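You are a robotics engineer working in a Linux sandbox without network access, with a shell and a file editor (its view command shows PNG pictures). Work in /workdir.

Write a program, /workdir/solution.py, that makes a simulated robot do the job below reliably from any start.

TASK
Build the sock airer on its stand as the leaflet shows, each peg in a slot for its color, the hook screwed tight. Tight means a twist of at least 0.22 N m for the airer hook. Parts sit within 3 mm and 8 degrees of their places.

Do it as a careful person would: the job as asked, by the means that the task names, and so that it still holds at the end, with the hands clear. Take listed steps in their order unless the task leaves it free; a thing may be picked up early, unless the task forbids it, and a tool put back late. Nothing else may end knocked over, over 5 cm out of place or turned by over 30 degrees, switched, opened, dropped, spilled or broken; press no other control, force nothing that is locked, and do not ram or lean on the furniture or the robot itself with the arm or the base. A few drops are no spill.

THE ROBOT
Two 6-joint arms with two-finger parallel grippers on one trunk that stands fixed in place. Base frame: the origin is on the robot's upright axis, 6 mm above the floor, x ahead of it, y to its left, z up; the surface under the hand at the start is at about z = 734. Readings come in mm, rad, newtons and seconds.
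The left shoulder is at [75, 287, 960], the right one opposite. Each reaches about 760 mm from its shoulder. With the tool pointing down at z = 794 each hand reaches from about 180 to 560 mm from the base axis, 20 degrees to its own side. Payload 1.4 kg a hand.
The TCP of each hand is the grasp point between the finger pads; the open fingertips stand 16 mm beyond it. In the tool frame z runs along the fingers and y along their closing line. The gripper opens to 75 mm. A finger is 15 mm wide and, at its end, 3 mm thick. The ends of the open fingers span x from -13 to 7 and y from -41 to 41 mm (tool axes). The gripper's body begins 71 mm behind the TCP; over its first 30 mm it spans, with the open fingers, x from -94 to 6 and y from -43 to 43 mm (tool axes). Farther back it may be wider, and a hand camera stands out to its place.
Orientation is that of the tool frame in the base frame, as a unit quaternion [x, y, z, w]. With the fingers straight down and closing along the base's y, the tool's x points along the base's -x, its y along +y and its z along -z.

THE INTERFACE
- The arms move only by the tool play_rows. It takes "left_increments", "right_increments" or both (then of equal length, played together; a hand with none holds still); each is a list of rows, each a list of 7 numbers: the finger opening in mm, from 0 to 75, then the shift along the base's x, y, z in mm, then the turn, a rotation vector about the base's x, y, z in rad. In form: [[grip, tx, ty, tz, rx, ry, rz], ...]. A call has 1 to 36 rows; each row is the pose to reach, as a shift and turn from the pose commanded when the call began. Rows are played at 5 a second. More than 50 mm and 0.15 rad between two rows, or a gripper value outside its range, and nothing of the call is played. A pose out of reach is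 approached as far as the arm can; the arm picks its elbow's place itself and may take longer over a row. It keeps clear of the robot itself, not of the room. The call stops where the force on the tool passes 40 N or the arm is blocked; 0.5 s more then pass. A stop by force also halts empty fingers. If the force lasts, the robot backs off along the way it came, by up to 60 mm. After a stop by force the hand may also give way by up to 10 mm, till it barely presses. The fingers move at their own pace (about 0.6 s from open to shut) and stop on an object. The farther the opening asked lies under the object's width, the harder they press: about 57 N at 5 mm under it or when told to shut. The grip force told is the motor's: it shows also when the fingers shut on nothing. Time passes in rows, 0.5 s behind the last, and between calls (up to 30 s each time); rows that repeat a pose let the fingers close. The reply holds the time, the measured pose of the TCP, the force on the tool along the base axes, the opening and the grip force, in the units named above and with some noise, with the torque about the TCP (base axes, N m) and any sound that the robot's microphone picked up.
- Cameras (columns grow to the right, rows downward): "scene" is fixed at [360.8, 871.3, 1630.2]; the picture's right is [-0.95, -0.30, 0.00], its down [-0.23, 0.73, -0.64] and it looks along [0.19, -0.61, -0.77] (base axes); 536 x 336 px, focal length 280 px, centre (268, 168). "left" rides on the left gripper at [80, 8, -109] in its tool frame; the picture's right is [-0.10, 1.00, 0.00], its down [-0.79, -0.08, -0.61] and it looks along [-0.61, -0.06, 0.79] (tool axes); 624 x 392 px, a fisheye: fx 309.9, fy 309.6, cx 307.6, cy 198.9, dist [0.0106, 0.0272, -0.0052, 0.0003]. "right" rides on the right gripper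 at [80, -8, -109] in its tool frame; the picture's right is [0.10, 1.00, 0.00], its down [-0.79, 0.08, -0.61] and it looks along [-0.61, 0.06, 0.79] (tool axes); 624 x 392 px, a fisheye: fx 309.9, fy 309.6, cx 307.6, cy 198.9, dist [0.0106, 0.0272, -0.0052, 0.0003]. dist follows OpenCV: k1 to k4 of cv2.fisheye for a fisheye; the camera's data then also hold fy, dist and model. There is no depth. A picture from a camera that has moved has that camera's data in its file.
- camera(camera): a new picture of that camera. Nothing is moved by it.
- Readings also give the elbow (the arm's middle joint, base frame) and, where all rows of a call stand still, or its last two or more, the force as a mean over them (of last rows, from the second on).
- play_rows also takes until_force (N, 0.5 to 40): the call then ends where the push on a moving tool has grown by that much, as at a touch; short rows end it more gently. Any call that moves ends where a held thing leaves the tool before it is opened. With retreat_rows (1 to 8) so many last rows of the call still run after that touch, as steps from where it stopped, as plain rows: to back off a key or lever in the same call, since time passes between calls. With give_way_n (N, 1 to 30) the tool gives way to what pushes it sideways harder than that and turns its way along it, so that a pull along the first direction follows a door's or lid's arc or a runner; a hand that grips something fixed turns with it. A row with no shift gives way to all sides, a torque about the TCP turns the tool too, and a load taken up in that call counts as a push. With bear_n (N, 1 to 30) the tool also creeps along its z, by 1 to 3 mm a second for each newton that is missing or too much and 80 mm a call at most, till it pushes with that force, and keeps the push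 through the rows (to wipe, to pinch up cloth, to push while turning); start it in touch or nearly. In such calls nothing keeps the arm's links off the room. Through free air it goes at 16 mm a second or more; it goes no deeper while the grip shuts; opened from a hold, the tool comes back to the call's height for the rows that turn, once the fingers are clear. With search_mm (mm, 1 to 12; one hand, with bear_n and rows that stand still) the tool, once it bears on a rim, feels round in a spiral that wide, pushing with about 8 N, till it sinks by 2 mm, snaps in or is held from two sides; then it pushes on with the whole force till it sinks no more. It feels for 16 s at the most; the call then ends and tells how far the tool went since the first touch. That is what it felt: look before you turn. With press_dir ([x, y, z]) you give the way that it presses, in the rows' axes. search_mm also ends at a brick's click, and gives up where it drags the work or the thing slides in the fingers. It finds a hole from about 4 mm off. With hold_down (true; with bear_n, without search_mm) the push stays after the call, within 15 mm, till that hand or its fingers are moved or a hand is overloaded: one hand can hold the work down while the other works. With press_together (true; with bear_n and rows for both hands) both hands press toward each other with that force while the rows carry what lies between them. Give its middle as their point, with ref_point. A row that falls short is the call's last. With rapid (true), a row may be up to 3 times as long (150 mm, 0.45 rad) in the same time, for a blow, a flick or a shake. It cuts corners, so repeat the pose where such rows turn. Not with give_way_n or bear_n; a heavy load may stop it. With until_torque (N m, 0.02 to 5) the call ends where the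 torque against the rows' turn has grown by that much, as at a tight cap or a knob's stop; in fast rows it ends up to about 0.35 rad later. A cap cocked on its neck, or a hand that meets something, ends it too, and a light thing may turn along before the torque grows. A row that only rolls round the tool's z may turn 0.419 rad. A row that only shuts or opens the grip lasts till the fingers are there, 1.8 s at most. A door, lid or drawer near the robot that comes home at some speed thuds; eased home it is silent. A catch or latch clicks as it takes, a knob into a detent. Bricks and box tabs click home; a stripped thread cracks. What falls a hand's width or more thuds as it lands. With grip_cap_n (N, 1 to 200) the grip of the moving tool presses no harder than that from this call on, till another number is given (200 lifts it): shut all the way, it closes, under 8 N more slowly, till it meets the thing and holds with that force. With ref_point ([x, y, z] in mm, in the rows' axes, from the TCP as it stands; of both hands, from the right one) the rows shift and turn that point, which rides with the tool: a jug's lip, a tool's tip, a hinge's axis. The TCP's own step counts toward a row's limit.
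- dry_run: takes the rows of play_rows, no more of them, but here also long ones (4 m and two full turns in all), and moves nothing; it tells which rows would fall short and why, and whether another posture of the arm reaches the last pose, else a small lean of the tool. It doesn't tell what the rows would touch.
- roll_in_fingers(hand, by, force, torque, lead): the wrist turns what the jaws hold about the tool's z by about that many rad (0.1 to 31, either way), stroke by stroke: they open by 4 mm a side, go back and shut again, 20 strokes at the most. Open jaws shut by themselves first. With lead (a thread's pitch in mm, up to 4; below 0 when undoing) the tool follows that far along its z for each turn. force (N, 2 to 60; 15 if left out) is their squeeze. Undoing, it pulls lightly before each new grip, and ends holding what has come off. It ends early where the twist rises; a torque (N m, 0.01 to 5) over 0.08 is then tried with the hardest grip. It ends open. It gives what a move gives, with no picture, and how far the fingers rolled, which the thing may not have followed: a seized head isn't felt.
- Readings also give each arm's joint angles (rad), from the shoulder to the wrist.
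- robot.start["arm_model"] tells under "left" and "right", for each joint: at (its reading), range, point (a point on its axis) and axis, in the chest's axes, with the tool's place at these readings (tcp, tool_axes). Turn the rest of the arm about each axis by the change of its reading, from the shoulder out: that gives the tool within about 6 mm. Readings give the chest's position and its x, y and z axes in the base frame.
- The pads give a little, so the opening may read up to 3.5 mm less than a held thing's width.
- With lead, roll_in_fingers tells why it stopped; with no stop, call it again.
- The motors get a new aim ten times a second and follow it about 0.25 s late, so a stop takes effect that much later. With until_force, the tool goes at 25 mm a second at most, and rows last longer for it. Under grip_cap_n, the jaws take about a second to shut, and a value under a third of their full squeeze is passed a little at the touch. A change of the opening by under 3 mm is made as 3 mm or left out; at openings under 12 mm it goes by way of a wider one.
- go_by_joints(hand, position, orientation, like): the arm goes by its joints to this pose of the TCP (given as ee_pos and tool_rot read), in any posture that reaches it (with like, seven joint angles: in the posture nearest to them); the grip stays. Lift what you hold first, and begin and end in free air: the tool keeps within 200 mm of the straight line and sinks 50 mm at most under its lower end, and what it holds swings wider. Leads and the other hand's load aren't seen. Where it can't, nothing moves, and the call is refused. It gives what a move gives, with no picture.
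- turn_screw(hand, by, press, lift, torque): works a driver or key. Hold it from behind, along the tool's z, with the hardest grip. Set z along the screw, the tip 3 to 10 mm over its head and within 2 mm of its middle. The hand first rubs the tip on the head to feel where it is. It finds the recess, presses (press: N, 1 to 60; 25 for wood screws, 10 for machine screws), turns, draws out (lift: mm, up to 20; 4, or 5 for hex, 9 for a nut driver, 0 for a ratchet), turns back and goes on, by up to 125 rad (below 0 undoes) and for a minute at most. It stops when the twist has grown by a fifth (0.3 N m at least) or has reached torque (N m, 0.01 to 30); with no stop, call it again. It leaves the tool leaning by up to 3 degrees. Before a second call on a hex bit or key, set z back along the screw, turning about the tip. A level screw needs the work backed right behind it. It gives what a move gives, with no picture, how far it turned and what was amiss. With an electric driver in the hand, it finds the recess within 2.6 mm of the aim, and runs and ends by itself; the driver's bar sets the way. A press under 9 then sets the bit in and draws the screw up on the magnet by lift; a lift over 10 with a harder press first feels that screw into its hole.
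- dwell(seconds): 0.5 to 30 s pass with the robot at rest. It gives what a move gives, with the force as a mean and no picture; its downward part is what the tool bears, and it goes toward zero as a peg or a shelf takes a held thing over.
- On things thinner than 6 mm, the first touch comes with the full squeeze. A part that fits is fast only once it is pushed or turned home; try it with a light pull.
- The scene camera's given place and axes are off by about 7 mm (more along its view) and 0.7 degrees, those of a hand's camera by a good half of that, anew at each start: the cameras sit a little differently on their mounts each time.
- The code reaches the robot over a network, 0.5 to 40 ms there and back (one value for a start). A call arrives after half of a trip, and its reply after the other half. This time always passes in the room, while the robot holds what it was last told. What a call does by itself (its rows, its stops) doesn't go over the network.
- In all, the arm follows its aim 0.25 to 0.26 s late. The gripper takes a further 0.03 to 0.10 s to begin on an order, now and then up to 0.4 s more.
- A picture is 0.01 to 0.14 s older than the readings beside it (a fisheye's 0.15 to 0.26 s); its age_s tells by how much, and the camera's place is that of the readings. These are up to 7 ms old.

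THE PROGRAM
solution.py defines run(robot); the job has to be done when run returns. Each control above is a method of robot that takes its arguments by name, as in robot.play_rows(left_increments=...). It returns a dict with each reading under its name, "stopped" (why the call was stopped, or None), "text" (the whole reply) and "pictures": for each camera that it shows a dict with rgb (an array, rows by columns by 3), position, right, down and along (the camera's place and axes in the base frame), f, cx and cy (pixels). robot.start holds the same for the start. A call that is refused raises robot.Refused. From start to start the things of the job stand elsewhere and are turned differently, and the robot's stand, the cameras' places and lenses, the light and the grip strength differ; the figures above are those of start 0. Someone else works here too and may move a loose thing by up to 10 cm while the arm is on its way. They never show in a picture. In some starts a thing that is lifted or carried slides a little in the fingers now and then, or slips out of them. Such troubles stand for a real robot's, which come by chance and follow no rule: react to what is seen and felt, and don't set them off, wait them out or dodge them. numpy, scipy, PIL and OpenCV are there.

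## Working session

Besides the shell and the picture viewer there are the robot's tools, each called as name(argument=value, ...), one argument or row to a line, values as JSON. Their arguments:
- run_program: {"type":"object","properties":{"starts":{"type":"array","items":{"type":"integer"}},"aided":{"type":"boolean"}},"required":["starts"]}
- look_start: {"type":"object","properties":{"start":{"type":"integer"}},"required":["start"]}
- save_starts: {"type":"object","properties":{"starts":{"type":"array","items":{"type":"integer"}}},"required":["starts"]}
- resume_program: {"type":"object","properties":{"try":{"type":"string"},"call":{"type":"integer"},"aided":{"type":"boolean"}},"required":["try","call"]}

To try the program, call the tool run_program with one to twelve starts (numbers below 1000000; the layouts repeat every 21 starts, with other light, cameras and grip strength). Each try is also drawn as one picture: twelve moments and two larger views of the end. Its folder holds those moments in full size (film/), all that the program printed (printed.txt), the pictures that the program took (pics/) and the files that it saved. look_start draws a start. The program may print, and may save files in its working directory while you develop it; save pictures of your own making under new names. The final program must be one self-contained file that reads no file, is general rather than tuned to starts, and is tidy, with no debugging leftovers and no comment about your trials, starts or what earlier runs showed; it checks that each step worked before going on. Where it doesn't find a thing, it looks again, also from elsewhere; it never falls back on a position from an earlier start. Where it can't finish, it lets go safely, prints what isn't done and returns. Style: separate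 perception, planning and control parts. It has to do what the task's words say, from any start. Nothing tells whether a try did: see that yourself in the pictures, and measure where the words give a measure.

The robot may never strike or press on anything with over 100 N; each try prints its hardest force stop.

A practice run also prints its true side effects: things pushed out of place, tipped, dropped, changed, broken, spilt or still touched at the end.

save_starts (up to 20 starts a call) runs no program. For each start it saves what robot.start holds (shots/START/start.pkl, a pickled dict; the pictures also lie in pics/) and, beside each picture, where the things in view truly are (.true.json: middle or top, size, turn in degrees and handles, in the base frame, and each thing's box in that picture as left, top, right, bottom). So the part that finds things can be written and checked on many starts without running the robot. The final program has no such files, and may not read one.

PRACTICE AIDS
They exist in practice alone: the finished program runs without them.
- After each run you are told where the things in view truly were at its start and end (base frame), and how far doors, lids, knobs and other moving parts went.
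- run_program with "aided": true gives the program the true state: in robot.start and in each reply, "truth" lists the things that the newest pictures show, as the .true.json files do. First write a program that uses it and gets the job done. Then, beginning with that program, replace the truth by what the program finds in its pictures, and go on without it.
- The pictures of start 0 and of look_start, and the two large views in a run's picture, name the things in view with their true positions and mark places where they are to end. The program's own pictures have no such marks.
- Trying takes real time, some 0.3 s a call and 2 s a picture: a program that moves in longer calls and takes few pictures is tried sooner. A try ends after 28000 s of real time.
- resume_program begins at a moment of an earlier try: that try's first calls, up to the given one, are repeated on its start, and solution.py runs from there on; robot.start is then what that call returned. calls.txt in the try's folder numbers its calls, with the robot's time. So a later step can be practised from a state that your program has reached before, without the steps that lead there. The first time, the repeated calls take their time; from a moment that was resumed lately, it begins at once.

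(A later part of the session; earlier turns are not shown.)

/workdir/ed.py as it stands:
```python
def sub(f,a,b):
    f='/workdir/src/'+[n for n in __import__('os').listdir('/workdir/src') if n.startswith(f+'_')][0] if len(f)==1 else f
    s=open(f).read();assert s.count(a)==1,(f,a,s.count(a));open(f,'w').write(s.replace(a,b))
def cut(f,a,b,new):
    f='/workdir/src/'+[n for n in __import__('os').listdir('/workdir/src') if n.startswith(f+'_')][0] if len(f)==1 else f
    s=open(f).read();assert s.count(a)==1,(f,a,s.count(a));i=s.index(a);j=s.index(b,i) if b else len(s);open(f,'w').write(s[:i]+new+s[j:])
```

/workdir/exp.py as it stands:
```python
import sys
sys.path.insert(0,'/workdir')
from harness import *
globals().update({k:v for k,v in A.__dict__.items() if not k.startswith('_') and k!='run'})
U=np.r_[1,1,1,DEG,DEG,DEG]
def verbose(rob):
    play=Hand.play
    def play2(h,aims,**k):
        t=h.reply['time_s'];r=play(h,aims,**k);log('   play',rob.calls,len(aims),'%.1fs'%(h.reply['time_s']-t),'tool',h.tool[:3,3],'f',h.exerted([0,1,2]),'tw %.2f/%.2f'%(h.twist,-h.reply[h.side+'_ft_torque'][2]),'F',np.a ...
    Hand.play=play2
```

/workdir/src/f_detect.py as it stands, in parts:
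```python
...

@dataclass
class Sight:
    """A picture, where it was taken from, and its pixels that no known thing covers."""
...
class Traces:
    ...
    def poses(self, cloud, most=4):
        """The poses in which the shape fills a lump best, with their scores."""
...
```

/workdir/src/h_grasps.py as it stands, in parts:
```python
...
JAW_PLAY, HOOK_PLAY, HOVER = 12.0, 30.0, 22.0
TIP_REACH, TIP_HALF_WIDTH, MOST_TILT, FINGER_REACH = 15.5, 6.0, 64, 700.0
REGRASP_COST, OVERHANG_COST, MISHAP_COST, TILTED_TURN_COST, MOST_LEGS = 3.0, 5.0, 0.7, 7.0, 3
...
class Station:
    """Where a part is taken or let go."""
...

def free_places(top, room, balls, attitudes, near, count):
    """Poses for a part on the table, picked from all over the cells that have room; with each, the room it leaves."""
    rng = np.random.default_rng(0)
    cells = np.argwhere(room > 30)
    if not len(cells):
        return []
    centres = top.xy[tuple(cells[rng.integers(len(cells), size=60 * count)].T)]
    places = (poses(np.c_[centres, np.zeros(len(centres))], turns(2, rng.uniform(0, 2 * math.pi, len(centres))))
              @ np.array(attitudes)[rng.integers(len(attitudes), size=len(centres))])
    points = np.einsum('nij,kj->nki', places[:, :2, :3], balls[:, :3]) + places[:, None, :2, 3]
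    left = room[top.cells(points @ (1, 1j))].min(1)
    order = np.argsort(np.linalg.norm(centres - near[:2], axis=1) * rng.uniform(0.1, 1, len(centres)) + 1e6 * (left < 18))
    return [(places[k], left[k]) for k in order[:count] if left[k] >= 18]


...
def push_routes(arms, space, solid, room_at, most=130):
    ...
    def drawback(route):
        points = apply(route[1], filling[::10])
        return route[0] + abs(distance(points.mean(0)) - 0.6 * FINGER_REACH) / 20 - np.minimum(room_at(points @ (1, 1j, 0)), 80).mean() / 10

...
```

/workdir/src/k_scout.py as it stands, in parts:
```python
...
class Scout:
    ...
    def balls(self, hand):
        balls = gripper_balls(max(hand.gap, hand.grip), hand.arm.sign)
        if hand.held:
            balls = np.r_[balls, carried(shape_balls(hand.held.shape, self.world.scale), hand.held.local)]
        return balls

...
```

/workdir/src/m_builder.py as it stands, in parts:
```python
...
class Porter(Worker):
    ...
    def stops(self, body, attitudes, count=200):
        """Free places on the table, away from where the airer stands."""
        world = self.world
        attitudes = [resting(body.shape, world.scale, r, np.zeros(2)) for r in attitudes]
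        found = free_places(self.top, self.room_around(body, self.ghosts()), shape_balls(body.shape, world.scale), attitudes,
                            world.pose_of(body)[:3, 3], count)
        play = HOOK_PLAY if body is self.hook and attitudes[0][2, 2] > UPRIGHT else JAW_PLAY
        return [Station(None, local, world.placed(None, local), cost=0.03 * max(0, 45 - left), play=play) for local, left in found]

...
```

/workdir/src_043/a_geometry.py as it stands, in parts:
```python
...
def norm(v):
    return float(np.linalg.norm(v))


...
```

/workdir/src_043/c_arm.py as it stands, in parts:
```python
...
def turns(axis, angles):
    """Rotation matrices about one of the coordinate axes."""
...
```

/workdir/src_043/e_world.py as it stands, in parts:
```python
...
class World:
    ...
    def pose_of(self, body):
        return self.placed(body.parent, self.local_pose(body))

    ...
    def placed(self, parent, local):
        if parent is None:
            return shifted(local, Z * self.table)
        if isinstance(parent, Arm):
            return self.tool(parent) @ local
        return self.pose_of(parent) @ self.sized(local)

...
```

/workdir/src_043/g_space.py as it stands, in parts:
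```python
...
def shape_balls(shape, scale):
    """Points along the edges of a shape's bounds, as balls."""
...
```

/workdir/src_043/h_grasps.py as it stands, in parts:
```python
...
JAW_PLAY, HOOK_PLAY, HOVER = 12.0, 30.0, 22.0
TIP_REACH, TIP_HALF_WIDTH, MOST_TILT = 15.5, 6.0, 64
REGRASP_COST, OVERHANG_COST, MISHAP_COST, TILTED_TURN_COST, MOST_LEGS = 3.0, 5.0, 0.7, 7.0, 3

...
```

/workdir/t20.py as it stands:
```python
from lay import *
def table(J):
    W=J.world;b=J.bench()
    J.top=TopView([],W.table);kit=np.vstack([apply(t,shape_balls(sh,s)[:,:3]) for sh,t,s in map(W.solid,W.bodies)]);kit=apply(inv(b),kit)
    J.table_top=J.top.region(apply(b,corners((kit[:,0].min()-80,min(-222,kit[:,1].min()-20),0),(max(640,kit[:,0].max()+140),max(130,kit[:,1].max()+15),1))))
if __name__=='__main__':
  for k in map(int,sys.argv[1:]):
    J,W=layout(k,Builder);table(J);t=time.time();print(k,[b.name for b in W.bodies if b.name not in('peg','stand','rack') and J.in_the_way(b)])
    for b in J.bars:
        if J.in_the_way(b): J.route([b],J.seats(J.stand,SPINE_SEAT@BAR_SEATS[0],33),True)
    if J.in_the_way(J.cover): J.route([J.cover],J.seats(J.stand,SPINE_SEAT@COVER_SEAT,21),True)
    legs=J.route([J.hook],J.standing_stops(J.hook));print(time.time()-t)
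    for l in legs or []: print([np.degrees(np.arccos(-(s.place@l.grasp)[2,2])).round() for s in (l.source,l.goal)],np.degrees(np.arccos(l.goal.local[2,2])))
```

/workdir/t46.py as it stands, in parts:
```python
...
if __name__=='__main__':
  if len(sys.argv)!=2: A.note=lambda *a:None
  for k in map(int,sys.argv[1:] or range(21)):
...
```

```bash
cd /workdir && cat > e.py <<'E'
from ed import *
sub('h','64, 700.0','64, 740.0')
sub('h','7.0, 3\n','7.0, 4\n')
cut('h','def free_places','@dataclass\nclass Push','''def free_places(top, room, balls, attitudes, arms, count):
    """Poses for a part on the table, picked from all over the cells that have room and are in easy reach; with each, the room it leaves."""
    rng = np.random.default_rng(0)
    handy = [np.abs(np.linalg.norm(top.xy - arm.foot[:2], axis=-1) - HANDY_REACH) < 190 for arm in arms]
    cells = np.argwhere((room > 30) & np.any(handy, 0))
    if not len(cells):
        return []
    centres = top.xy[tuple(cells[rng.integers(len(cells), size=60 * count)].T)]
    places = (poses(np.c_[centres, np.zeros(len(centres))], turns(2, rng.uniform(0, 2 * math.pi, len(centres))))
              @ np.array(attitudes)[rng.integers(len(attitudes), size=len(centres))])
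    points = np.einsum('nij,kj->nki', places[:, :2, :3], balls[:, :3]) + places[:, None, :2, 3]
    left = room[top.cells(points @ (1, 1j))].min(1)
    return [(places[k], left[k]) for k in np.flatnonzero(left >= 18)[:count]]


''')
sub('h','TIP_REACH, TIP_HALF_WIDTH, MOST_TILT, FINGER_REACH = 15.5, 6.0, 64, 740.0','TIP_REACH, TIP_HALF_WIDTH, MOST_TILT = 15.5, 6.0, 64\nHANDY_REACH, FINGER_REACH = 440.0, 740.0')
sub('h','0.6 * FINGER_REACH','HANDY_REACH')
sub('m','''shape_balls(body.shape, world.scale), attitudes,
                            world.pose_of(body)[:3, 3], count)''','''shape_balls(body.shape, world.scale), attitudes, self.hands, count)''')
sub('m','''        return [Station(None, local, world.placed(None, local), cost=0.03 * max(0, 45 - left), play=play) for local, left in found]''',
'''        return [Station(None, local, world.placed(None, local), play=play,
                        cost=0.03 * max(0, 45 - left) + norm((local - world.pose_of(body))[:2, 3]) / 800) for local, left in found]''')
E
python3 e.py; cat > dry3.sh <<'E'
#!/bin/bash
# dry3.sh K...   two at a time
printf "%s\n" "$@" | xargs -P2 -I{} sh -c 'QUIET=1 timeout 500 python3 t46.py {} > v/dry{}.txt 2>&1'; for k in "$@"; do cat v/dry$k.txt; done | sed 's/pe\([0-9]\)/\1/g' | cut -c1-330
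E
chmod +x dry3.sh; sed -i 's/if len(sys.argv)!=2: A.note/if len(sys.argv)!=2 or os.environ.get("QUIET"): A.note/' t46.py; ./dry3.sh $(seq 0 20)
```

```text
0 30s lho13_ rco24_ | lsp16_ rsp48 | lcr32 lcr32 lcr40 | rco48 | lho44T135 screw l32/138 | l39^2.8Pl42 l48 l59^3.1Pl40 l47x r16R l28 r36 | l52^2.8Pl52 l56^3.1Pr58 l49^2.5Pl46 l36 l60 r27 | r48 l51x | |
1 49s lho44_ lcr16_ | lsp16 | lcr16 lcr16 lcr48 | rco48 | lho12T175 screw l12/191 | l28 l44 l36 r41 r14R l24 r15 | l49^2.8Pl40 l35 r44 r31 l44 r17 | r20 r16R l24 | |
2 29s rho4_ | lsp16 | lcr16 lcr16 lcr24 | rco48 | rho44T100 screw l12/191 | l20 l28 l45 l16 r16 l40 | l20 l36 l31 l16 r14 r49x | r21 l44 | |
3 40s lho12_ lho40_ PUSHcr(34,-114)l40 lco32_ | lsp16 | lcr16 lcr16 lcr16 | lco24 | lho4T175 screw l12/191 | l20 l19 l16 l1^3.1Pl30 l4 l20 | l16 l20 l19 l16^3.1NOPRESS l17 l13 | l17 l17 | |
4 35s lho19_ | lsp16 | lcr16 lcr16 lcr16 | rco40 | lho36_ lho4T175 screw l12/191 | l20 l31 l43 l16 r20 r15R l20 | l53x l20 l36 l16 r14 r52x | r24 l43 | |
5 32s lho52_ PUSHco(-60,-103)r53 rco48_ | lsp8 | lcr16 lcr16 lcr40 | rco48 | lho8T175 screw l12/191 | l25 l31 l25 l46 r35 r16R l20 | l33^3.1Pl34 l35 l46 l19 r23 l32 | r41 r17R l16 | |
6 15s lho40_ | lsp16 | lcr24 lcr32 lcr24 | rco48 | lho4T175 screw l12/191 | l23 l27 l28 l46 l42 r36 | l35 l36 l38 l31 l37 r23 | r34 r18R l16 | |
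7 38s lho52_ PUSHco(-31,-16)r34 lco48_ | lsp0 | lcr16 lcr16 lcr16 | lco8 | lho4T175 screw l12/191 | l23 l43 l35 l55 r27 r14R l24 | l36 l28 l45 r36 r16 r58x | r48 r12R l24 | |
8 26s lho37_ lho48_ lcr32_ | lsp16 | lcr24 lcr24 lcr40 | rco48 | lho12T175 screw l12/191 | l28 l35 l29 l45 l46 r15R l20 | l42 l35 l43 l20 l37 l49 | l31x r41 | |
9 30s rho20_ | lsp32 | lcr16 lcr16 lcr32 | rco40 | rho44T100 screw l12/191 | l28 r37 l35 r36 r15 l55 | l41^2.8Pl34 r43 l45 r26 r15 r48x | r21 r16R l24 | |
10 36s lho36_ PUSHco(-29,18)r36 | lsp16 | lcr16 lcr16 lcr32 | rco48 | lho4T175 screw l12/191 | l24 l19 l28 l45 l39 r16R l20 | l36 l28 l37 l20 r24 l29 | r33 r18R l12 | |
11 41s rho40_ rcr16_ | lsp16 | lcr24 lcr24 lcr32 | rco24 | rho44T135 screw l12/191 | l28 l47 r28 r22 r16 r45x | l41 r37 l49^2.5Pl34 r15 r15 r33 | r16 r15R l32 | |
12 35s lho20_ | lsp0 | lcr16 lcr16 lcr16 | rco48^6.0 lco8 | lho44T135 screw l12/191 | l29 l44 l36 l59 r35 r16R l24 | l40 l38 l44 l51 r26 r59x^2.8Pl1 | l50x r52 | |
13 40s rho12_ | lsp48 | lcr32 lcr24 lcr40 | rco48 | rho44T100 screw l44/126 | r50^3.1Pl47 l64^3.1Pl40 r44 r42 r24 r12R l64 | l57^3.1Pl52 r11R l52^2.8Pl52 r51^2.8Pr52 r32 r49 r16 | r35 r12R l64x | |
14 65s PUSHho(-5,34)r52 PUSHho(-8,33)r53 PUSHho(-12,68)r57 | lsp48 | lcr32 lcr32 lcr48 | rco48^6.0 lco32 | STUCK no hand gets at the hook | | | |
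15 39s lho4_ lcr16_ lho36_ | lsp40 | lcr24 lcr24 lcr24 | rco24 | lho8T175 screw l12/191 | l27 r27 l48 r23 l39 r15 | l36 r36 l37 r16 r35 r17 | r16 r12R l32 | |
Leaving a slot for later: no hand gets the peg to its place
16 52s PUSHho(6,34)r53 lho44_ PUSHco(34,-6)r44 | lsp16_ rsp48 | lcr32 lcr40 lcr48 | rco48 | lho44T100 screw l48/120 | l40 r48 r49 r12R l64 r33 | l56^3.1Pl52 r11R l52^2.8Pl52 r57^3.1Pr58 r45 r20 r58x | r53 r20R l48x | |
17 29s lho4_ lho40_ | lsp8 | lcr16 lcr0 lcr32 | lco48 | lho4T175 screw l12/191 | l18 l29 l20 l18 l23 l45 | l14 l21 l27 l20 l18 l29 | l17 l27 | |
18 36s lho52_ rcr48_ | lsp16 | lcr16 lcr16 rcr16_ lcr16 | rco48NOWAY | lho24T175 screw l12/191 | l24 l39 l36 r40 l55 r15 | l36^2.3Pl34 l32 l45 r29 l47 r11 | r24 r16R l20 | |
19 21s lho36_ lcr16_ | lsp32 | lcr16 lcr40 lcr16 | rco40 | lho28T100 screw l40/150 | r64x l39 r36 r27 r14 r47 | l53^3.1Pl46 r11R l44 r45 r17 r16 r44 | r24 r12R l48 | |
20 23s rho44_ lco48_ | lsp16 | lcr16 lcr16 lcr24 | lco8 | rho28T70 screw l12/191 | l24 l32 l47 r31 l32 r16 | l36 l44 l44 r23 l24 l42 | l36 r15 | |
```

```bash
cd /workdir && ls && wc -l src/*.py && cat solution.py && cat dev.py && cat ed.py
```

```text
__pycache__
ba.pkl
ba.py
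dbg.py
dev.py
drops.py
dry.sh
dry2.sh
dry3.sh
e.py
ed.py
exp.py
geo.py
harness.py
jm.py
kinfit.py
kinfit2.py
kinfit3.py
l2.sh
lay.py
lg.sh
lib0.py
meas.py
mont.py
ns.py
off.py
pics
prides.pkl
prides2.pkl
runs
sfm.py
shots
sol_dev1.py
sol_full.py
sol_peg1.py
solution.py
src
src_034
src_037
src_040
src_042
src_043
src_v1
start0
t1.py
t10.py
t11.py
t12.py
t13.py
t14.py
t15.py
t16.py
t17.py
t18.py
t19.py
t2.py
t20.py
t21.py
t22.py
t23.py
t24.py
t25.py
t26.py
t27.py
t28.py
t29.py
t3.out
t3.py
t30.py
t31.py
t32.py
t33.py
t4.py
t40.py
t41.py
t42.py
t43.py
t44.py
t45.py
t46.py
t47.py
t48.py
t49.py
t5.py
t50.py
t51.py
t52.py
t53.py
t54.py
t55.py
t56.py
t57.py
t58.py
t59.py
t6.py
t60.py
t61.py
t62.py
t63.py
t64.py
t7.py
t70.py
t71.py
t72.py
t73.py
t74.py
t75.py
t76.py
t8.py
t9.py
v
w0.pkl
    99 src/a_geometry.py
   175 src/b_shapes.py
   212 src/c_arm.py
   186 src/d_pictures.py
   326 src/e_world.py
   339 src/f_detect.py
   129 src/g_space.py
   300 src/h_grasps.py
   242 src/j_control.py
   364 src/k_scout.py
   291 src/l_worker.py
   337 src/m_builder.py
  3000 total
import sys
sys.path.insert(0,'/workdir')
from exp import *
import traceback
def run(robot):
    J,rob=begin(robot,Builder);verbose(rob);A.print=lambda *a:(log('PRINT',rob.calls,*a),print(rob.calls,*a))
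    B=A.Builder;A.Builder=lambda r:(setattr(A,"Builder",B),J)[1]
    try: A.run(rob)
    except Exception: log(traceback.format_exc());raise
    finally: checkpoint(J,rob,'end')
import glob,pickle,time,sys
def build(parts='abcdefghijklm'):
    return '\n\n'.join(open(f).read().rstrip()+'\n' for f in sorted(glob.glob('/workdir/src/*.py')) if f.split('/')[-1][0] in parts)
def sub(f,a,b):
    f='/workdir/src/'+[n for n in __import__('os').listdir('/workdir/src') if n.startswith(f+'_')][0] if len(f)==1 else f
    s=open(f).read();assert s.count(a)==1,(f,a,s.count(a));open(f,'w').write(s.replace(a,b))
def cut(f,a,b,new):
    f='/workdir/src/'+[n for n in __import__('os').listdir('/workdir/src') if n.startswith(f+'_')][0] if len(f)==1 else f
    s=open(f).read();assert s.count(a)==1,(f,a,s.count(a));i=s.index(a);j=s.index(b,i) if b else len(s);open(f,'w').write(s[:i]+new+s[j:])
```

```bash
cd /workdir && cat src/a_geometry.py src/b_shapes.py src/c_arm.py
```

```text
import contextlib
import functools
import itertools
import math
from dataclasses import dataclass, field, replace

import cv2
import numpy as np
from scipy import ndimage
from scipy.spatial import ConvexHull
from scipy.spatial.transform import Rotation

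# =============================================================================
# Geometry. Lengths are in mm, angles in rad; a pose is a 4 x 4 matrix.
# =============================================================================

DEG = math.pi / 180
X, Y, Z = np.eye(3)
DOWN = np.diag([-1.0, 1.0, -1.0])
UPRIGHT = 0.8  # the cosine of the tilt up to which a part counts as upright


def unit(v):
    v = np.asarray(v, float)
    return v / (np.linalg.norm(v, axis=-1, keepdims=True) + 1e-12)


def skew(v):
    return np.array([[0, -v[2], v[1]], [v[2], 0, -v[0]], [-v[1], v[0], 0]])


def rot(w):
    """Rotation matrix of a rotation vector."""
    angle = math.sqrt(w[0] * w[0] + w[1] * w[1] + w[2] * w[2])
    if angle < 1e-9:
        return np.eye(3)
    k = skew(w) / angle
    return np.eye(3) + math.sin(angle) * k + (1 - math.cos(angle)) * (k @ k)


def rotvec(r):
    return Rotation.from_matrix(r).as_rotvec()


def pose(p=(0, 0, 0), r=None):
    t = np.eye(4)
    t[:3, 3] = p
    if r is not None:
        t[:3, :3] = r
    return t


def poses(positions, rotations):
    t = np.zeros(np.broadcast_shapes(np.shape(positions)[:-1], np.shape(rotations)[:-2]) + (4, 4))
    t[..., :3, 3], t[..., :3, :3], t[..., 3, 3] = positions, rotations, 1
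    return t


def flat_pose(p, yaw):
    return pose(p, rot(Z * yaw))


def inv(t):
    return pose(-t[:3, :3].T @ t[:3, 3], t[:3, :3].T)


def apply(t, points):
    return np.asarray(points, float) @ t[:3, :3].T + t[:3, 3]


def shifted(t, d):
    return poses(t[..., :3, 3] + d, t[..., :3, :3])


def nudged(t, d):
    """The pose shifted by d[:3] and turned by d[3:] about its own origin, in world axes."""
    turn = rot(d[3:]) if d.ndim == 1 else Rotation.from_rotvec(d[:, 3:]).as_matrix()
    return poses(t[..., :3, 3] + d[..., :3], turn @ t[..., :3, :3])


def difference(a, b):
    """The nudge that takes pose b to pose a."""
    return np.r_[a[:3, 3] - b[:3, 3], rotvec(a[:3, :3] @ b[:3, :3].T)]


def yaw_of(t):
    return math.atan2(t[1, 0], t[0, 0])


def wrap(angle, period=2 * math.pi):
    return (angle + period / 2) % period - period / 2


def norm(v):
    return float(np.linalg.norm(v))


def grid(*axes):
    return np.array(list(itertools.product(*axes)), float).T
# =============================================================================
# The kit. Sizes are those of a kit of scale 1; the scale is measured at run time.
# =============================================================================

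TABLE, WOOD, BROWN, DARK, STEEL, YELLOW, BLUE, RED, GREEN = range(9)


def corners(lo, hi):
    return np.array(list(itertools.product(*zip(lo, hi))), float)


def ring(radius, z, sides=12):
    a = np.arange(sides) * 2 * math.pi / sides
    return np.c_[radius * np.cos(a), radius * np.sin(a), np.full(sides, z)]


class Shape:
    """Convex pieces for hiding and collisions, and edge samples for fitting pictures.

    An edge sample is a row: point, tangent, the two face normals, rounding radius (-1: a hole's rim), material.
    """

    def __init__(self):
        self.pieces, self.planes, self.material, self.edges = [], [], [], []

    def solid(self, points, material):
        hull = ConvexHull(points)
        self.pieces.append(hull.points)
        self.planes.append(np.unique(hull.equations.round(6) + 0.0, axis=0))
        self.material.append(material)
        return hull

    def edge(self, a, b, face_a, face_b, material, radius=0.0, spacing=4.0):
        a, b = np.array(a, float), np.array(b, float)
        count = int(max(1, min(40, round(norm(b - a) / spacing))))
        inset = radius * (np.array(face_a) + face_b)
        for t in (np.arange(count) + 1) / (count + 1):
            self.edges.append([*(a + t * (b - a) - inset), *unit(b - a), *face_a, *face_b, radius, material])

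    def outline(self, points, material, radius=0.0, spacing=4.0):
        hull = ConvexHull(points)
        normals = hull.equations[:, :3]
        for i, (triangle, neighbours) in enumerate(zip(hull.simplices, hull.neighbors)):
            for k, j in enumerate(neighbours):
                if i < j and normals[i] @ normals[j] < 0.9995:
                    a, b = hull.points[np.delete(triangle, k)]
                    trim = radius * unit(b - a)
                    self.edge(a + trim, b - trim, normals[i], normals[j], material, radius, spacing)

    def add(self, points, material, radius=0.0, spacing=4.0):
        self.solid(points, material)
        self.outline(points, material, radius, spacing)

    def slotted_strip(self, length, height, slots):
        half, side, (sx, sy) = length / 2, STRIP_WIDTH / 2, np.array(SLOT) / 2
        self.outline(corners((-half, -side, 0), (half, side, height)), WOOD)
        cuts = [-half] + [x + d for x in slots for d in (-sx, sx)] + [half]
        for a, b in zip(cuts[::2], cuts[1::2]):
            self.solid(corners((a, -sy, 0), (b, sy, height)), WOOD)
        for s in (-1, 1):
            self.solid(corners((-half, s * sy, 0), (half, s * side, height)), WOOD)
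            for x in slots:
                self.edge((x - sx, s * sy, height), (x + sx, s * sy, height), Z, -s * Y, WOOD, spacing=3.5)
                self.edge((x + s * sx, -sy, height), (x + s * sx, sy, height), Z, -s * X, WOOD, spacing=2.5)

    def hole(self, x, z, radius, material, up=1):
        for out in ring(1, 0):
            self.edges.append([*(radius * out + (x, 0, z)), -out[1], out[0], 0, *(up * Z), *-out, -1.0, material])

    def pin(self, x, bottom, top):
        self.solid(corners((x - PIN_RADIUS, -PIN_RADIUS, bottom), (x + PIN_RADIUS, PIN_RADIUS, top)), STEEL)

    def boxes(self):
        return [(piece.min(0), piece.max(0)) for piece in self.pieces]

    def filling(self, count=250):
        """Points spread through what is made of the first piece's material."""
        points = np.random.default_rng(0).uniform(self.low, self.high, (20 * count, 3))
        planes = self.planes[self.material == self.material[0]]
        return points[(planes[..., :3] @ points.T + planes[..., 3:] < 0).all(1).any(0)][:count]

    def done(self, *bounds):
        """Bounds are the few boxes that the arms keep clear of."""
        most = max(map(len, self.planes))
        self.planes = np.array([p[np.arange(most) % len(p)] for p in self.planes])
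        self.low, self.high = np.vstack(self.pieces).min(0), np.vstack(self.pieces).max(0)
        self.bounds = np.array(bounds or [(self.low, self.high)], float)
        self.material, self.edges = np.array(self.material), np.array(self.edges, float).reshape(-1, 14)
        return self


STRIP_WIDTH, SLOT, PIN_RADIUS = 28.0, (18.0, 12.2), 4.0
BAR_LENGTH, BAR_HEIGHT, INNER_SLOT, OUTER_SLOT = 270.0, 12.0, 60.0, 115.0
SPINE_LENGTH, SPINE_HEIGHT, SPINE_BLOCKS, END_SLOT, NOTCH_PITCH, NOTCH_WIDTH = 336.0, 14.0, 22.0, 148.0, 100.0, 29.4
SIDE_PIN_TOP, STUD_TOP = 36.0, 47.0
COVER_LENGTH, COVER_HEIGHT = 228.0, 10.0
POST_PITCH, POST_TOP, POST_PIN_TOP = 50.0, 75.0, 97.0
RACK_SIZE, RACK_PITCH = (216.0, 200.0, 66.0), (54.0, 50.0)
RACK_PEGS = ((YELLOW, BLUE, YELLOW, BLUE), (BLUE, RED, BLUE, YELLOW), (YELLOW, BLUE, YELLOW, BLUE), (None, None, RED, YELLOW))
CAP, PEG_NECK, PEG_REACH = (22.0, 16.0, 14.0), 13.7, 61.0
KNOB_RADIUS, KNOB_HEIGHT, KNOB_TOP, WIRE_RADIUS = 15.15, 15.9, 20.7, 2.0
WIRE = np.array([(0, 0, 22), (0, 0, 33)] + [(16 * math.cos(a), 0, 55 + 16 * math.sin(a)) for a in np.linspace(-35, 190, 8) * DEG])


def make_bar():
    shape = Shape()
    shape.slotted_strip(BAR_LENGTH, BAR_HEIGHT, (-OUTER_SLOT, -INNER_SLOT, INNER_SLOT, OUTER_SLOT))
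    shape.hole(0, BAR_HEIGHT, 4.5, WOOD)
    return shape.done()


def make_spine():
    shape, side = Shape(), STRIP_WIDTH / 2
    shape.slotted_strip(SPINE_LENGTH, SPINE_HEIGHT, (-END_SLOT, END_SLOT))
    for s in (-1, 1):
        for a, b in ((NOTCH_WIDTH / 2, NOTCH_PITCH - NOTCH_WIDTH / 2), (NOTCH_PITCH + NOTCH_WIDTH / 2, 124)):
            shape.add(corners((s * a, -side, SPINE_HEIGHT), (s * b, side, SPINE_BLOCKS)), WOOD, spacing=6)
        shape.hole(s * POST_PITCH, SPINE_BLOCKS, 4.4, WOOD)
        shape.pin(s * NOTCH_PITCH, SPINE_HEIGHT, SIDE_PIN_TOP)
    shape.pin(0, SPINE_HEIGHT, STUD_TOP)
    return shape.done(((-SPINE_LENGTH / 2, -side, 0), (SPINE_LENGTH / 2, side, SPINE_HEIGHT)),
                      *[box for box in shape.boxes() if box[0][2] == SPINE_HEIGHT])


def make_cover():
    shape = Shape()
    shape.add(corners((-COVER_LENGTH / 2, -STRIP_WIDTH / 2, 0), (COVER_LENGTH / 2, STRIP_WIDTH / 2, COVER_HEIGHT)), BROWN)
    for x in (-NOTCH_PITCH, 0, NOTCH_PITCH):
        shape.hole(x, COVER_HEIGHT, 4.5, BROWN)
    return shape.done()


def make_stand():
    shape = Shape()
    shape.add(corners((-85, -40, 0), (85, 40, 10)), DARK, 1.0, 7)
    for x in (-POST_PITCH, POST_PITCH):
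        shape.add(corners((x - 15, -25, 0), (x + 15, 25, POST_TOP)), DARK, 1.0, 5)
        shape.pin(x, POST_TOP, POST_PIN_TOP)
    return shape.done(*shape.boxes())


def make_rack():
    shape, (x, y, z) = Shape(), np.array(RACK_SIZE) * (0.5, 0.5, 1)
    shape.add(corners((-x, -y, z - 10), (x, y, z)), DARK, spacing=10)
    for s in (-1, 1):
        shape.add(corners((s * x, -y, 0), (s * (x - 8), y, z - 10)), DARK, spacing=14)
    return shape.done()


def make_peg(colour):
    """Its origin is under the cap, where it rests on a slot."""
    shape, (x, y, z) = Shape(), np.array(CAP) * (0.5, 0.5, 1)
    shape.add(corners((-x, -y, 0), (x, y, z)), colour, 2.0, 3.5)
    shape.add(corners((-8.4, -5.6, -PEG_NECK), (8.4, 5.6, 0)), colour)
    for profile in (((8, PEG_NECK), (6.2, 32)), ((6.2, 32), (7.3, 38), (7.3, 51), (3.4, PEG_REACH))):
        shape.add([(a * half, b * 5, -depth) for half, depth in profile for a in (-1, 1) for b in (-1, 1)], colour)
    return shape.done(shape.boxes()[0], ((-8, -5, -PEG_REACH), (8, 5, 0)))


def make_hook():
    """Its origin is in the knob's open face; the loop lies in the x-z plane."""
    shape = Shape()
    shape.add(np.r_[ring(KNOB_RADIUS, 0), ring(KNOB_RADIUS, KNOB_HEIGHT), ring(10.7, KNOB_TOP)], GREEN, spacing=3.5)
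    shape.hole(0, 0, 4.2, GREEN, up=-1)
    blob = WIRE_RADIUS * np.r_[np.eye(3), -np.eye(3)]
    for a, b in zip(WIRE[:-1], WIRE[1:]):
        shape.solid(np.r_[a + blob, b + blob], STEEL)
    loop = [((-x, -1.5, bottom), (x, 1.5, top)) for x, bottom, top in ((7, KNOB_TOP, 72), (12.5, 42, 68), (17, 47, 62))]
    return shape.done(((-12.5, -12.5, 0), (12.5, 12.5, KNOB_TOP)), *loop)


BAR, SPINE, COVER, STAND, RACK, HOOK = make_bar(), make_spine(), make_cover(), make_stand(), make_rack(), make_hook()
PEGS = {colour: make_peg(colour) for colour in (YELLOW, BLUE, RED)}
RACK_SLOTS = [(np.array([(i - 1.5) * RACK_PITCH[0], (j - 1.5) * RACK_PITCH[1], RACK_SIZE[2]]), colour)
              for j, row in enumerate(RACK_PEGS) for i, colour in enumerate(row) if colour]
# =============================================================================
# The arm: kinematics as read, and the errors that lie between reading and truth.
# =============================================================================

HANDS = ('left', 'right')
MOVING_JOINTS = [0, 1, 3, 4, 5, 6]
ELBOW_MIN = 0.2
STIFFNESS = np.array([80.0, 80.0, 80.0, 10.0, 10.0, 10.0])  # N m per rad that the command leads by
FRICTION_LEAD = np.array([3.5, 10.0, 8.0, 6.0, 6.0, 3.5]) * 1e-3

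# The error terms of one arm, and how large each may be before anything has been seen. The offsets turn the tool
# more than they shift it: the joints make up for them, but for SHIFT and TRIM and by MOST_TRIM at the most.
# DRIFT is what the other terms leave unexplained.
BASE, OFFSET, SAG, PLAY, BACKLASH, MOUNT, DRIFT, TRIM, SHIFT = (slice(a, a + 6) for a in range(0, 54, 6))
ERROR_SIGMA = np.r_[[1.5, 1.5, 1.5], np.array([0.5, 1.0, 1.0]) * DEG,
                    np.array([0.7, 0.7, 0.7, 3.5, 2.5, 2.5]) * DEG,
                    np.array([0, 0.08, 0.15, 0.4, 0.4, 0.3]) * DEG,
                    np.array([0, 0, 0, 0.1, 0.12, 0.08]) * DEG,
                    np.array([0.15, 0.04, 0.04, 0.04, 0.05, 0.05]) * DEG,
                    [3.5, 3.5, 3.5], np.array([0.4, 0.4, 0.4]) * DEG,
                    [0.8, 0.8, 0.8], np.array([0.13, 0.13, 0.13]) * DEG,
                    np.full(6, 0.6 * DEG), [4.5, 4.5, 4]]
MOST_TRIM = 0.15

# The robot's own bulk: the middle and half size of the trunk's slab, and balls about the wrist's joints and, in the tool frame, the left hand.
SLAB = np.array([(0, 0, 827), (151, 421, 25)])
BASE_RADIUS, UPPER_ARM_RADIUS, WRIST_RADII = 37.0, 33.0, (58.0, 47.0)
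HAND_BULK = np.array([(-27, 0, -80, 53), (85, 8, -122, 30), (-68, 46, -59, 35), (-68, -46, -59, 35),
                      (-10, 45, -55, 37), (-10, -45, -55, 37), (-2, 37, 3, 25), (-2, -37, 3, 25)])


def turns(axis, angles):
    """Rotation matrices about one of the coordinate axes."""
    r = np.zeros(np.shape(angles) + (3, 3))
    i, j = (axis + 1) % 3, (axis + 2) % 3
    r[..., axis, axis] = 1
    r[..., i, i] = r[..., j, j] = np.cos(angles)
    r[..., j, i] = np.sin(angles)
    r[..., i, j] = -r[..., j, i]
    return r


class Arm:
    """A swivel, three pitch joints in one plane, a wrist yaw and a roll. The right arm mirrors the left.

    Places in the arm's plane are complex numbers: reach + 1j * height.
    """

    def __init__(self, start, side):
        model = start['arm_model'][side]
        self.side = side
        self.sign = 1 if side == 'left' else -1
        mirror = np.array([1, self.sign, 1])
        self.mirror = np.outer(np.r_[mirror, 1], np.r_[mirror, 1])
        at, axes, points, limits = (np.array(model[k])[MOVING_JOINTS] for k in ('at', 'axis', 'point', 'range'))
        points = points + start['chest position']
        self.low, self.high = limits.T.copy()
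        self.low[2] = ELBOW_MIN
        wrist = points[4] + axes[4] * ((points[5] - points[4]) @ axes[4])
        self.to_wrist = np.array(model['tool_axes']) @ (wrist - model['tcp'] - start['chest position']) * mirror
        self.foot = points[0] * (1, 1, 0)
        radial = np.array([math.cos(at[0]), -self.sign * math.sin(at[0]), 0])
        chain = np.array([complex((p - self.foot) @ radial, p[2]) for p in (*points[1:4], wrist)])
        self.shoulder = chain[0]
        self.links = np.diff(chain) * np.exp(1j * np.cumsum(at[1:4]))
        self.errors = np.zeros(len(ERROR_SIGMA))
        self.camera_mount = None
        self.levers = 1000 * self.jacobian(self.ik(pose(self.foot + (380, 0, 830), DOWN)))[:3].T

    def chain(self, q):
        """Shoulder, elbow, fore wrist and wrist in the base frame."""
        links = self.links * np.exp(-1j * np.cumsum(q[..., 1:4], -1))
        places = self.shoulder + np.cumsum(np.concatenate([0 * links[..., :1], links], -1), -1)
        swivel = -self.sign * q[..., :1]
        return self.foot + np.stack([places.real * np.cos(swivel), places.real * np.sin(swivel), places.imag], -1)

    def fk(self, q):
        q = np.asarray(q, float)
        t = np.zeros(q.shape[:-1] + (4, 4))
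        t[..., :3, :3] = (turns(2, -q[..., 0]) @ turns(1, q[..., 1:4].sum(-1) - math.pi)
                          @ turns(0, q[..., 4] - math.pi / 2) @ turns(2, q[..., 5]) @ DOWN)
        t[..., :3, 3] = self.chain(q)[..., 3, :] * (1, self.sign, 1) - t[..., :3, :3] @ self.to_wrist
        t[..., 3, 3] = 1
        return t * self.mirror

    def ik(self, t):
        """Joint angles for tool poses. Beyond reach the elbow's angle falls under its limit."""
        t = t * self.mirror
        r = t[..., :3, :3]
        wrist = t[..., :3, 3] + r @ self.to_wrist - self.foot * (1, self.sign, 1)
        swivel = np.arctan2(wrist[..., 1], wrist[..., 0])
        r = turns(2, -swivel) @ r
        pitch = math.pi - np.arctan2(r[..., 0, 2], -r[..., 2, 2])
        lean = np.arcsin(np.clip(r[..., 1, 2], -1, 1))
        r = turns(0, -lean) @ turns(1, math.pi - pitch) @ r @ DOWN
        span = np.hypot(wrist[..., 0], wrist[..., 1]) + 1j * wrist[..., 2] - self.shoulder - self.links[2] * np.exp(-1j * pitch)
        a, b = np.abs(self.links[:2])
        cosine = (np.abs(span) ** 2 - a * a - b * b) / (2 * a * b)
        elbow = np.arccos(np.clip(cosine, -1, 1)) + np.angle(self.links[1] / self.links[0]) - np.maximum(cosine - 1, 0)
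        shoulder = np.angle((self.links[0] + self.links[1] * np.exp(-1j * elbow)) / span)
        return np.stack([-swivel, shoulder, elbow, pitch - shoulder - elbow, lean + math.pi / 2,
                         np.arctan2(r[..., 1, 0], r[..., 0, 0])], -1)

    def jacobian(self, q):
        """The tool's shift in m and turn in rad for each rad of each joint."""
        t = self.fk(q + np.r_[np.zeros((1, 6)), 1e-5 * np.eye(6)])
        spin = t[1:, :3, :3] @ t[0, :3, :3].T
        return np.c_[(t[1:, :3, 3] - t[0, :3, 3]) / 1000, spin[:, 2, 1], spin[:, 0, 2], spin[:, 1, 0]].T * 1e5

    def lead_for(self, q, force, twist=0.0):
        """By how much the command has to lead for the tool to exert a force, and a twist about the upright."""
        return self.jacobian(q).T @ np.r_[force, 0, 0, twist] / STIFFNESS

    def loads(self, q):
        """Roughly what gravity loads each joint with, in N m."""
        shoulder, elbow, fore, wrist = np.moveaxis(self.chain(q), -2, 0)
        t = self.fk(q)
        hand = t[..., :3, 3] + t[..., :3, :3] @ (-35, 0, -90)
        frame = turns(2, -self.sign * q[..., 0])
        yaw_axis = self.sign * (frame @ turns(1, q[..., 1:4].sum(-1) - math.pi))[..., 0]

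        def moment(axis, point, masses):
            lever = sum(mass * (place - point) for mass, place in masses)
            return 9.81e-3 * (lever[..., 0] * axis[..., 1] - lever[..., 1] * axis[..., 0])

        masses = [(1.4, (shoulder + elbow) / 2), (1.0, (elbow + fore) / 2), (0.4, fore), (0.4, wrist), (0.8, hand)]
        return np.stack([0 * q[..., 0], moment(frame[..., 1], shoulder, masses), moment(frame[..., 1], elbow, masses[1:]),
                         moment(frame[..., 1], fore, masses[3:]), moment(yaw_axis, wrist, masses[4:]),
                         moment(-self.sign * t[..., :3, 2], wrist, masses[4:])], -1)

    def joint_errors(self, q, last_way, errors):
        t, loads = self.fk(q), self.loads(q)
        shift = errors[..., SHIFT] - errors[..., OFFSET] @ self.levers
        trim = errors[..., TRIM] + 1000 * (self.ik(shifted(t, shift / 1000)) - self.ik(t))
        trim /= np.maximum(1, np.abs(trim).max(-1, keepdims=True) / MOST_TRIM)
        return (trim + errors[..., OFFSET] + errors[..., SAG] * loads + errors[..., PLAY] * np.tanh(loads / 0.05)
                - errors[..., BACKLASH] * last_way)

    def base_error(self, errors):
        centre = self.foot + Z * self.shoulder.imag
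        return nudged(pose(centre), errors[..., BASE]) @ pose(-centre)

    def true_tool(self, q, last_way=0, errors=None):
        """Where the tool truly is when the joints read q."""
        errors = self.errors if errors is None else errors
        q = np.asarray(q, float)
        return nudged(self.base_error(errors) @ self.fk(q + self.joint_errors(q, last_way, errors)), errors[..., DRIFT])

    def readings_for(self, t, rounds=3):
        """What the joints read when the tool truly is at t."""
        true = self.ik(inv(self.base_error(self.errors)) @ nudged(t, -self.errors[DRIFT]))
        q = true - self.errors[OFFSET]
        near = self.slack(q) > -0.25
        for _ in range(rounds):
            q[near] = true[near] - self.joint_errors(np.clip(q[near], self.low, self.high), 0, self.errors)
        return q

    def slack(self, q):
        """How far the joints stay inside their ranges."""
        return np.minimum(q - self.low, self.high - q).min(-1)

    def self_room(self, q):
        """How far wrist and hand keep from the trunk, the arm's base and the upper arm."""
        t, chain = self.fk(q), self.chain(q)
        hand = (HAND_BULK[:, :3] * (1, self.sign, 1)) @ np.swapaxes(t[..., :3, :3], -1, -2) + t[..., None, :3, 3]
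        points, shoulder = np.concatenate([chain[..., 2:, :], hand], -2), chain[..., :1, :]

        def from_limb(limb):
            along = np.clip(((points - shoulder) * limb).sum(-1, keepdims=True) / (limb * limb).sum(-1, keepdims=True), 0, 1)
            return np.linalg.norm(points - shoulder - along * limb, axis=-1)

        room = np.min([np.linalg.norm(np.maximum(np.abs(points - SLAB[0]) - SLAB[1], 0), axis=-1),
                       from_limb(-80 * Z) - BASE_RADIUS, from_limb(chain[..., 1:2, :] - shoulder) - UPPER_ARM_RADIUS], 0)
        return (room - np.r_[WRIST_RADII, HAND_BULK[:, 3]]).min(-1)

    def mount(self, errors=None):
        """The camera's pose in the tool frame."""
        return nudged(self.camera_mount, (self.errors if errors is None else errors)[..., MOUNT])

    def joints_from(self, reply):
        """The joint readings, sharpened by the reading of the TCP."""
        q = np.array(reply[self.side + '_joint angles'])[MOVING_JOINTS]
        jacobian = 1000 * self.jacobian(q)[:3]
        miss = reply[self.side + '_ee_pos'] - self.fk(q)[:3, 3]
        return q + jacobian.T @ np.linalg.solve(jacobian @ jacobian.T + 1e5 * np.eye(3), miss)


# The gripper in the tool frame. A finger's outline as the camera sees it: x, y beyond the pad, z.
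FINGER_OUTLINE = np.array([(-84, 3.5, -66), (-33, 0.7, -18), (-6, 0, 14), (5.5, 0, 15.3), (6.8, 2.4, 13.5),
                           (7.3, 6.6, -14), (7, 22, -50), (7, 25.5, -66)])
FULL_GAP = 75.0


def finger_outline(side, gap, steps=6):
    along = np.linspace(0, len(FINGER_OUTLINE) - 1, steps * (len(FINGER_OUTLINE) - 1) + 1)
    points = np.stack([np.interp(along, range(len(FINGER_OUTLINE)), column) for column in FINGER_OUTLINE.T], 1)
    return (points + Y * gap / 2) * (1, side, 1)


@functools.lru_cache(64)
def gripper_balls(gap, sign=0):
    """Balls (x, y, z, radius) that stand for the gripper's fingers and body, and for the camera of the arm with this sign."""
    balls = []
    for z in (14, 10, 5, 0, -6, -13, -21, -30, -40, -52, -66):
        front, back = np.interp(z, (-66, -18, 14), (-82, -31, -4.5)), np.interp(z, (-66, 0, 14), (0, 5, 4))
        radius = np.interp(z, (-66, -50, -14, 14), (14, 12, 3.8, 1.5))
        for x in np.linspace(front, back, 2 + int((back - front) / (radius + 3))):
            balls += [(x, side * (gap / 2 + radius), z, radius) for side in (-1, 1)]
    balls += [(x, y, -84, 16) for x in (-82, -63, -44, -25, -6) for y in (-36, -18, 0, 18, 36)]
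    balls += [(-44, 0, -122, 40), (-44, 0, -170, 42), (86, 9 * sign, -117, 21)]
    balls += [(x, sign * (x + 44) / 14, -120, 7) for x in range(0, 65, 9)]
    return np.array(balls)
```

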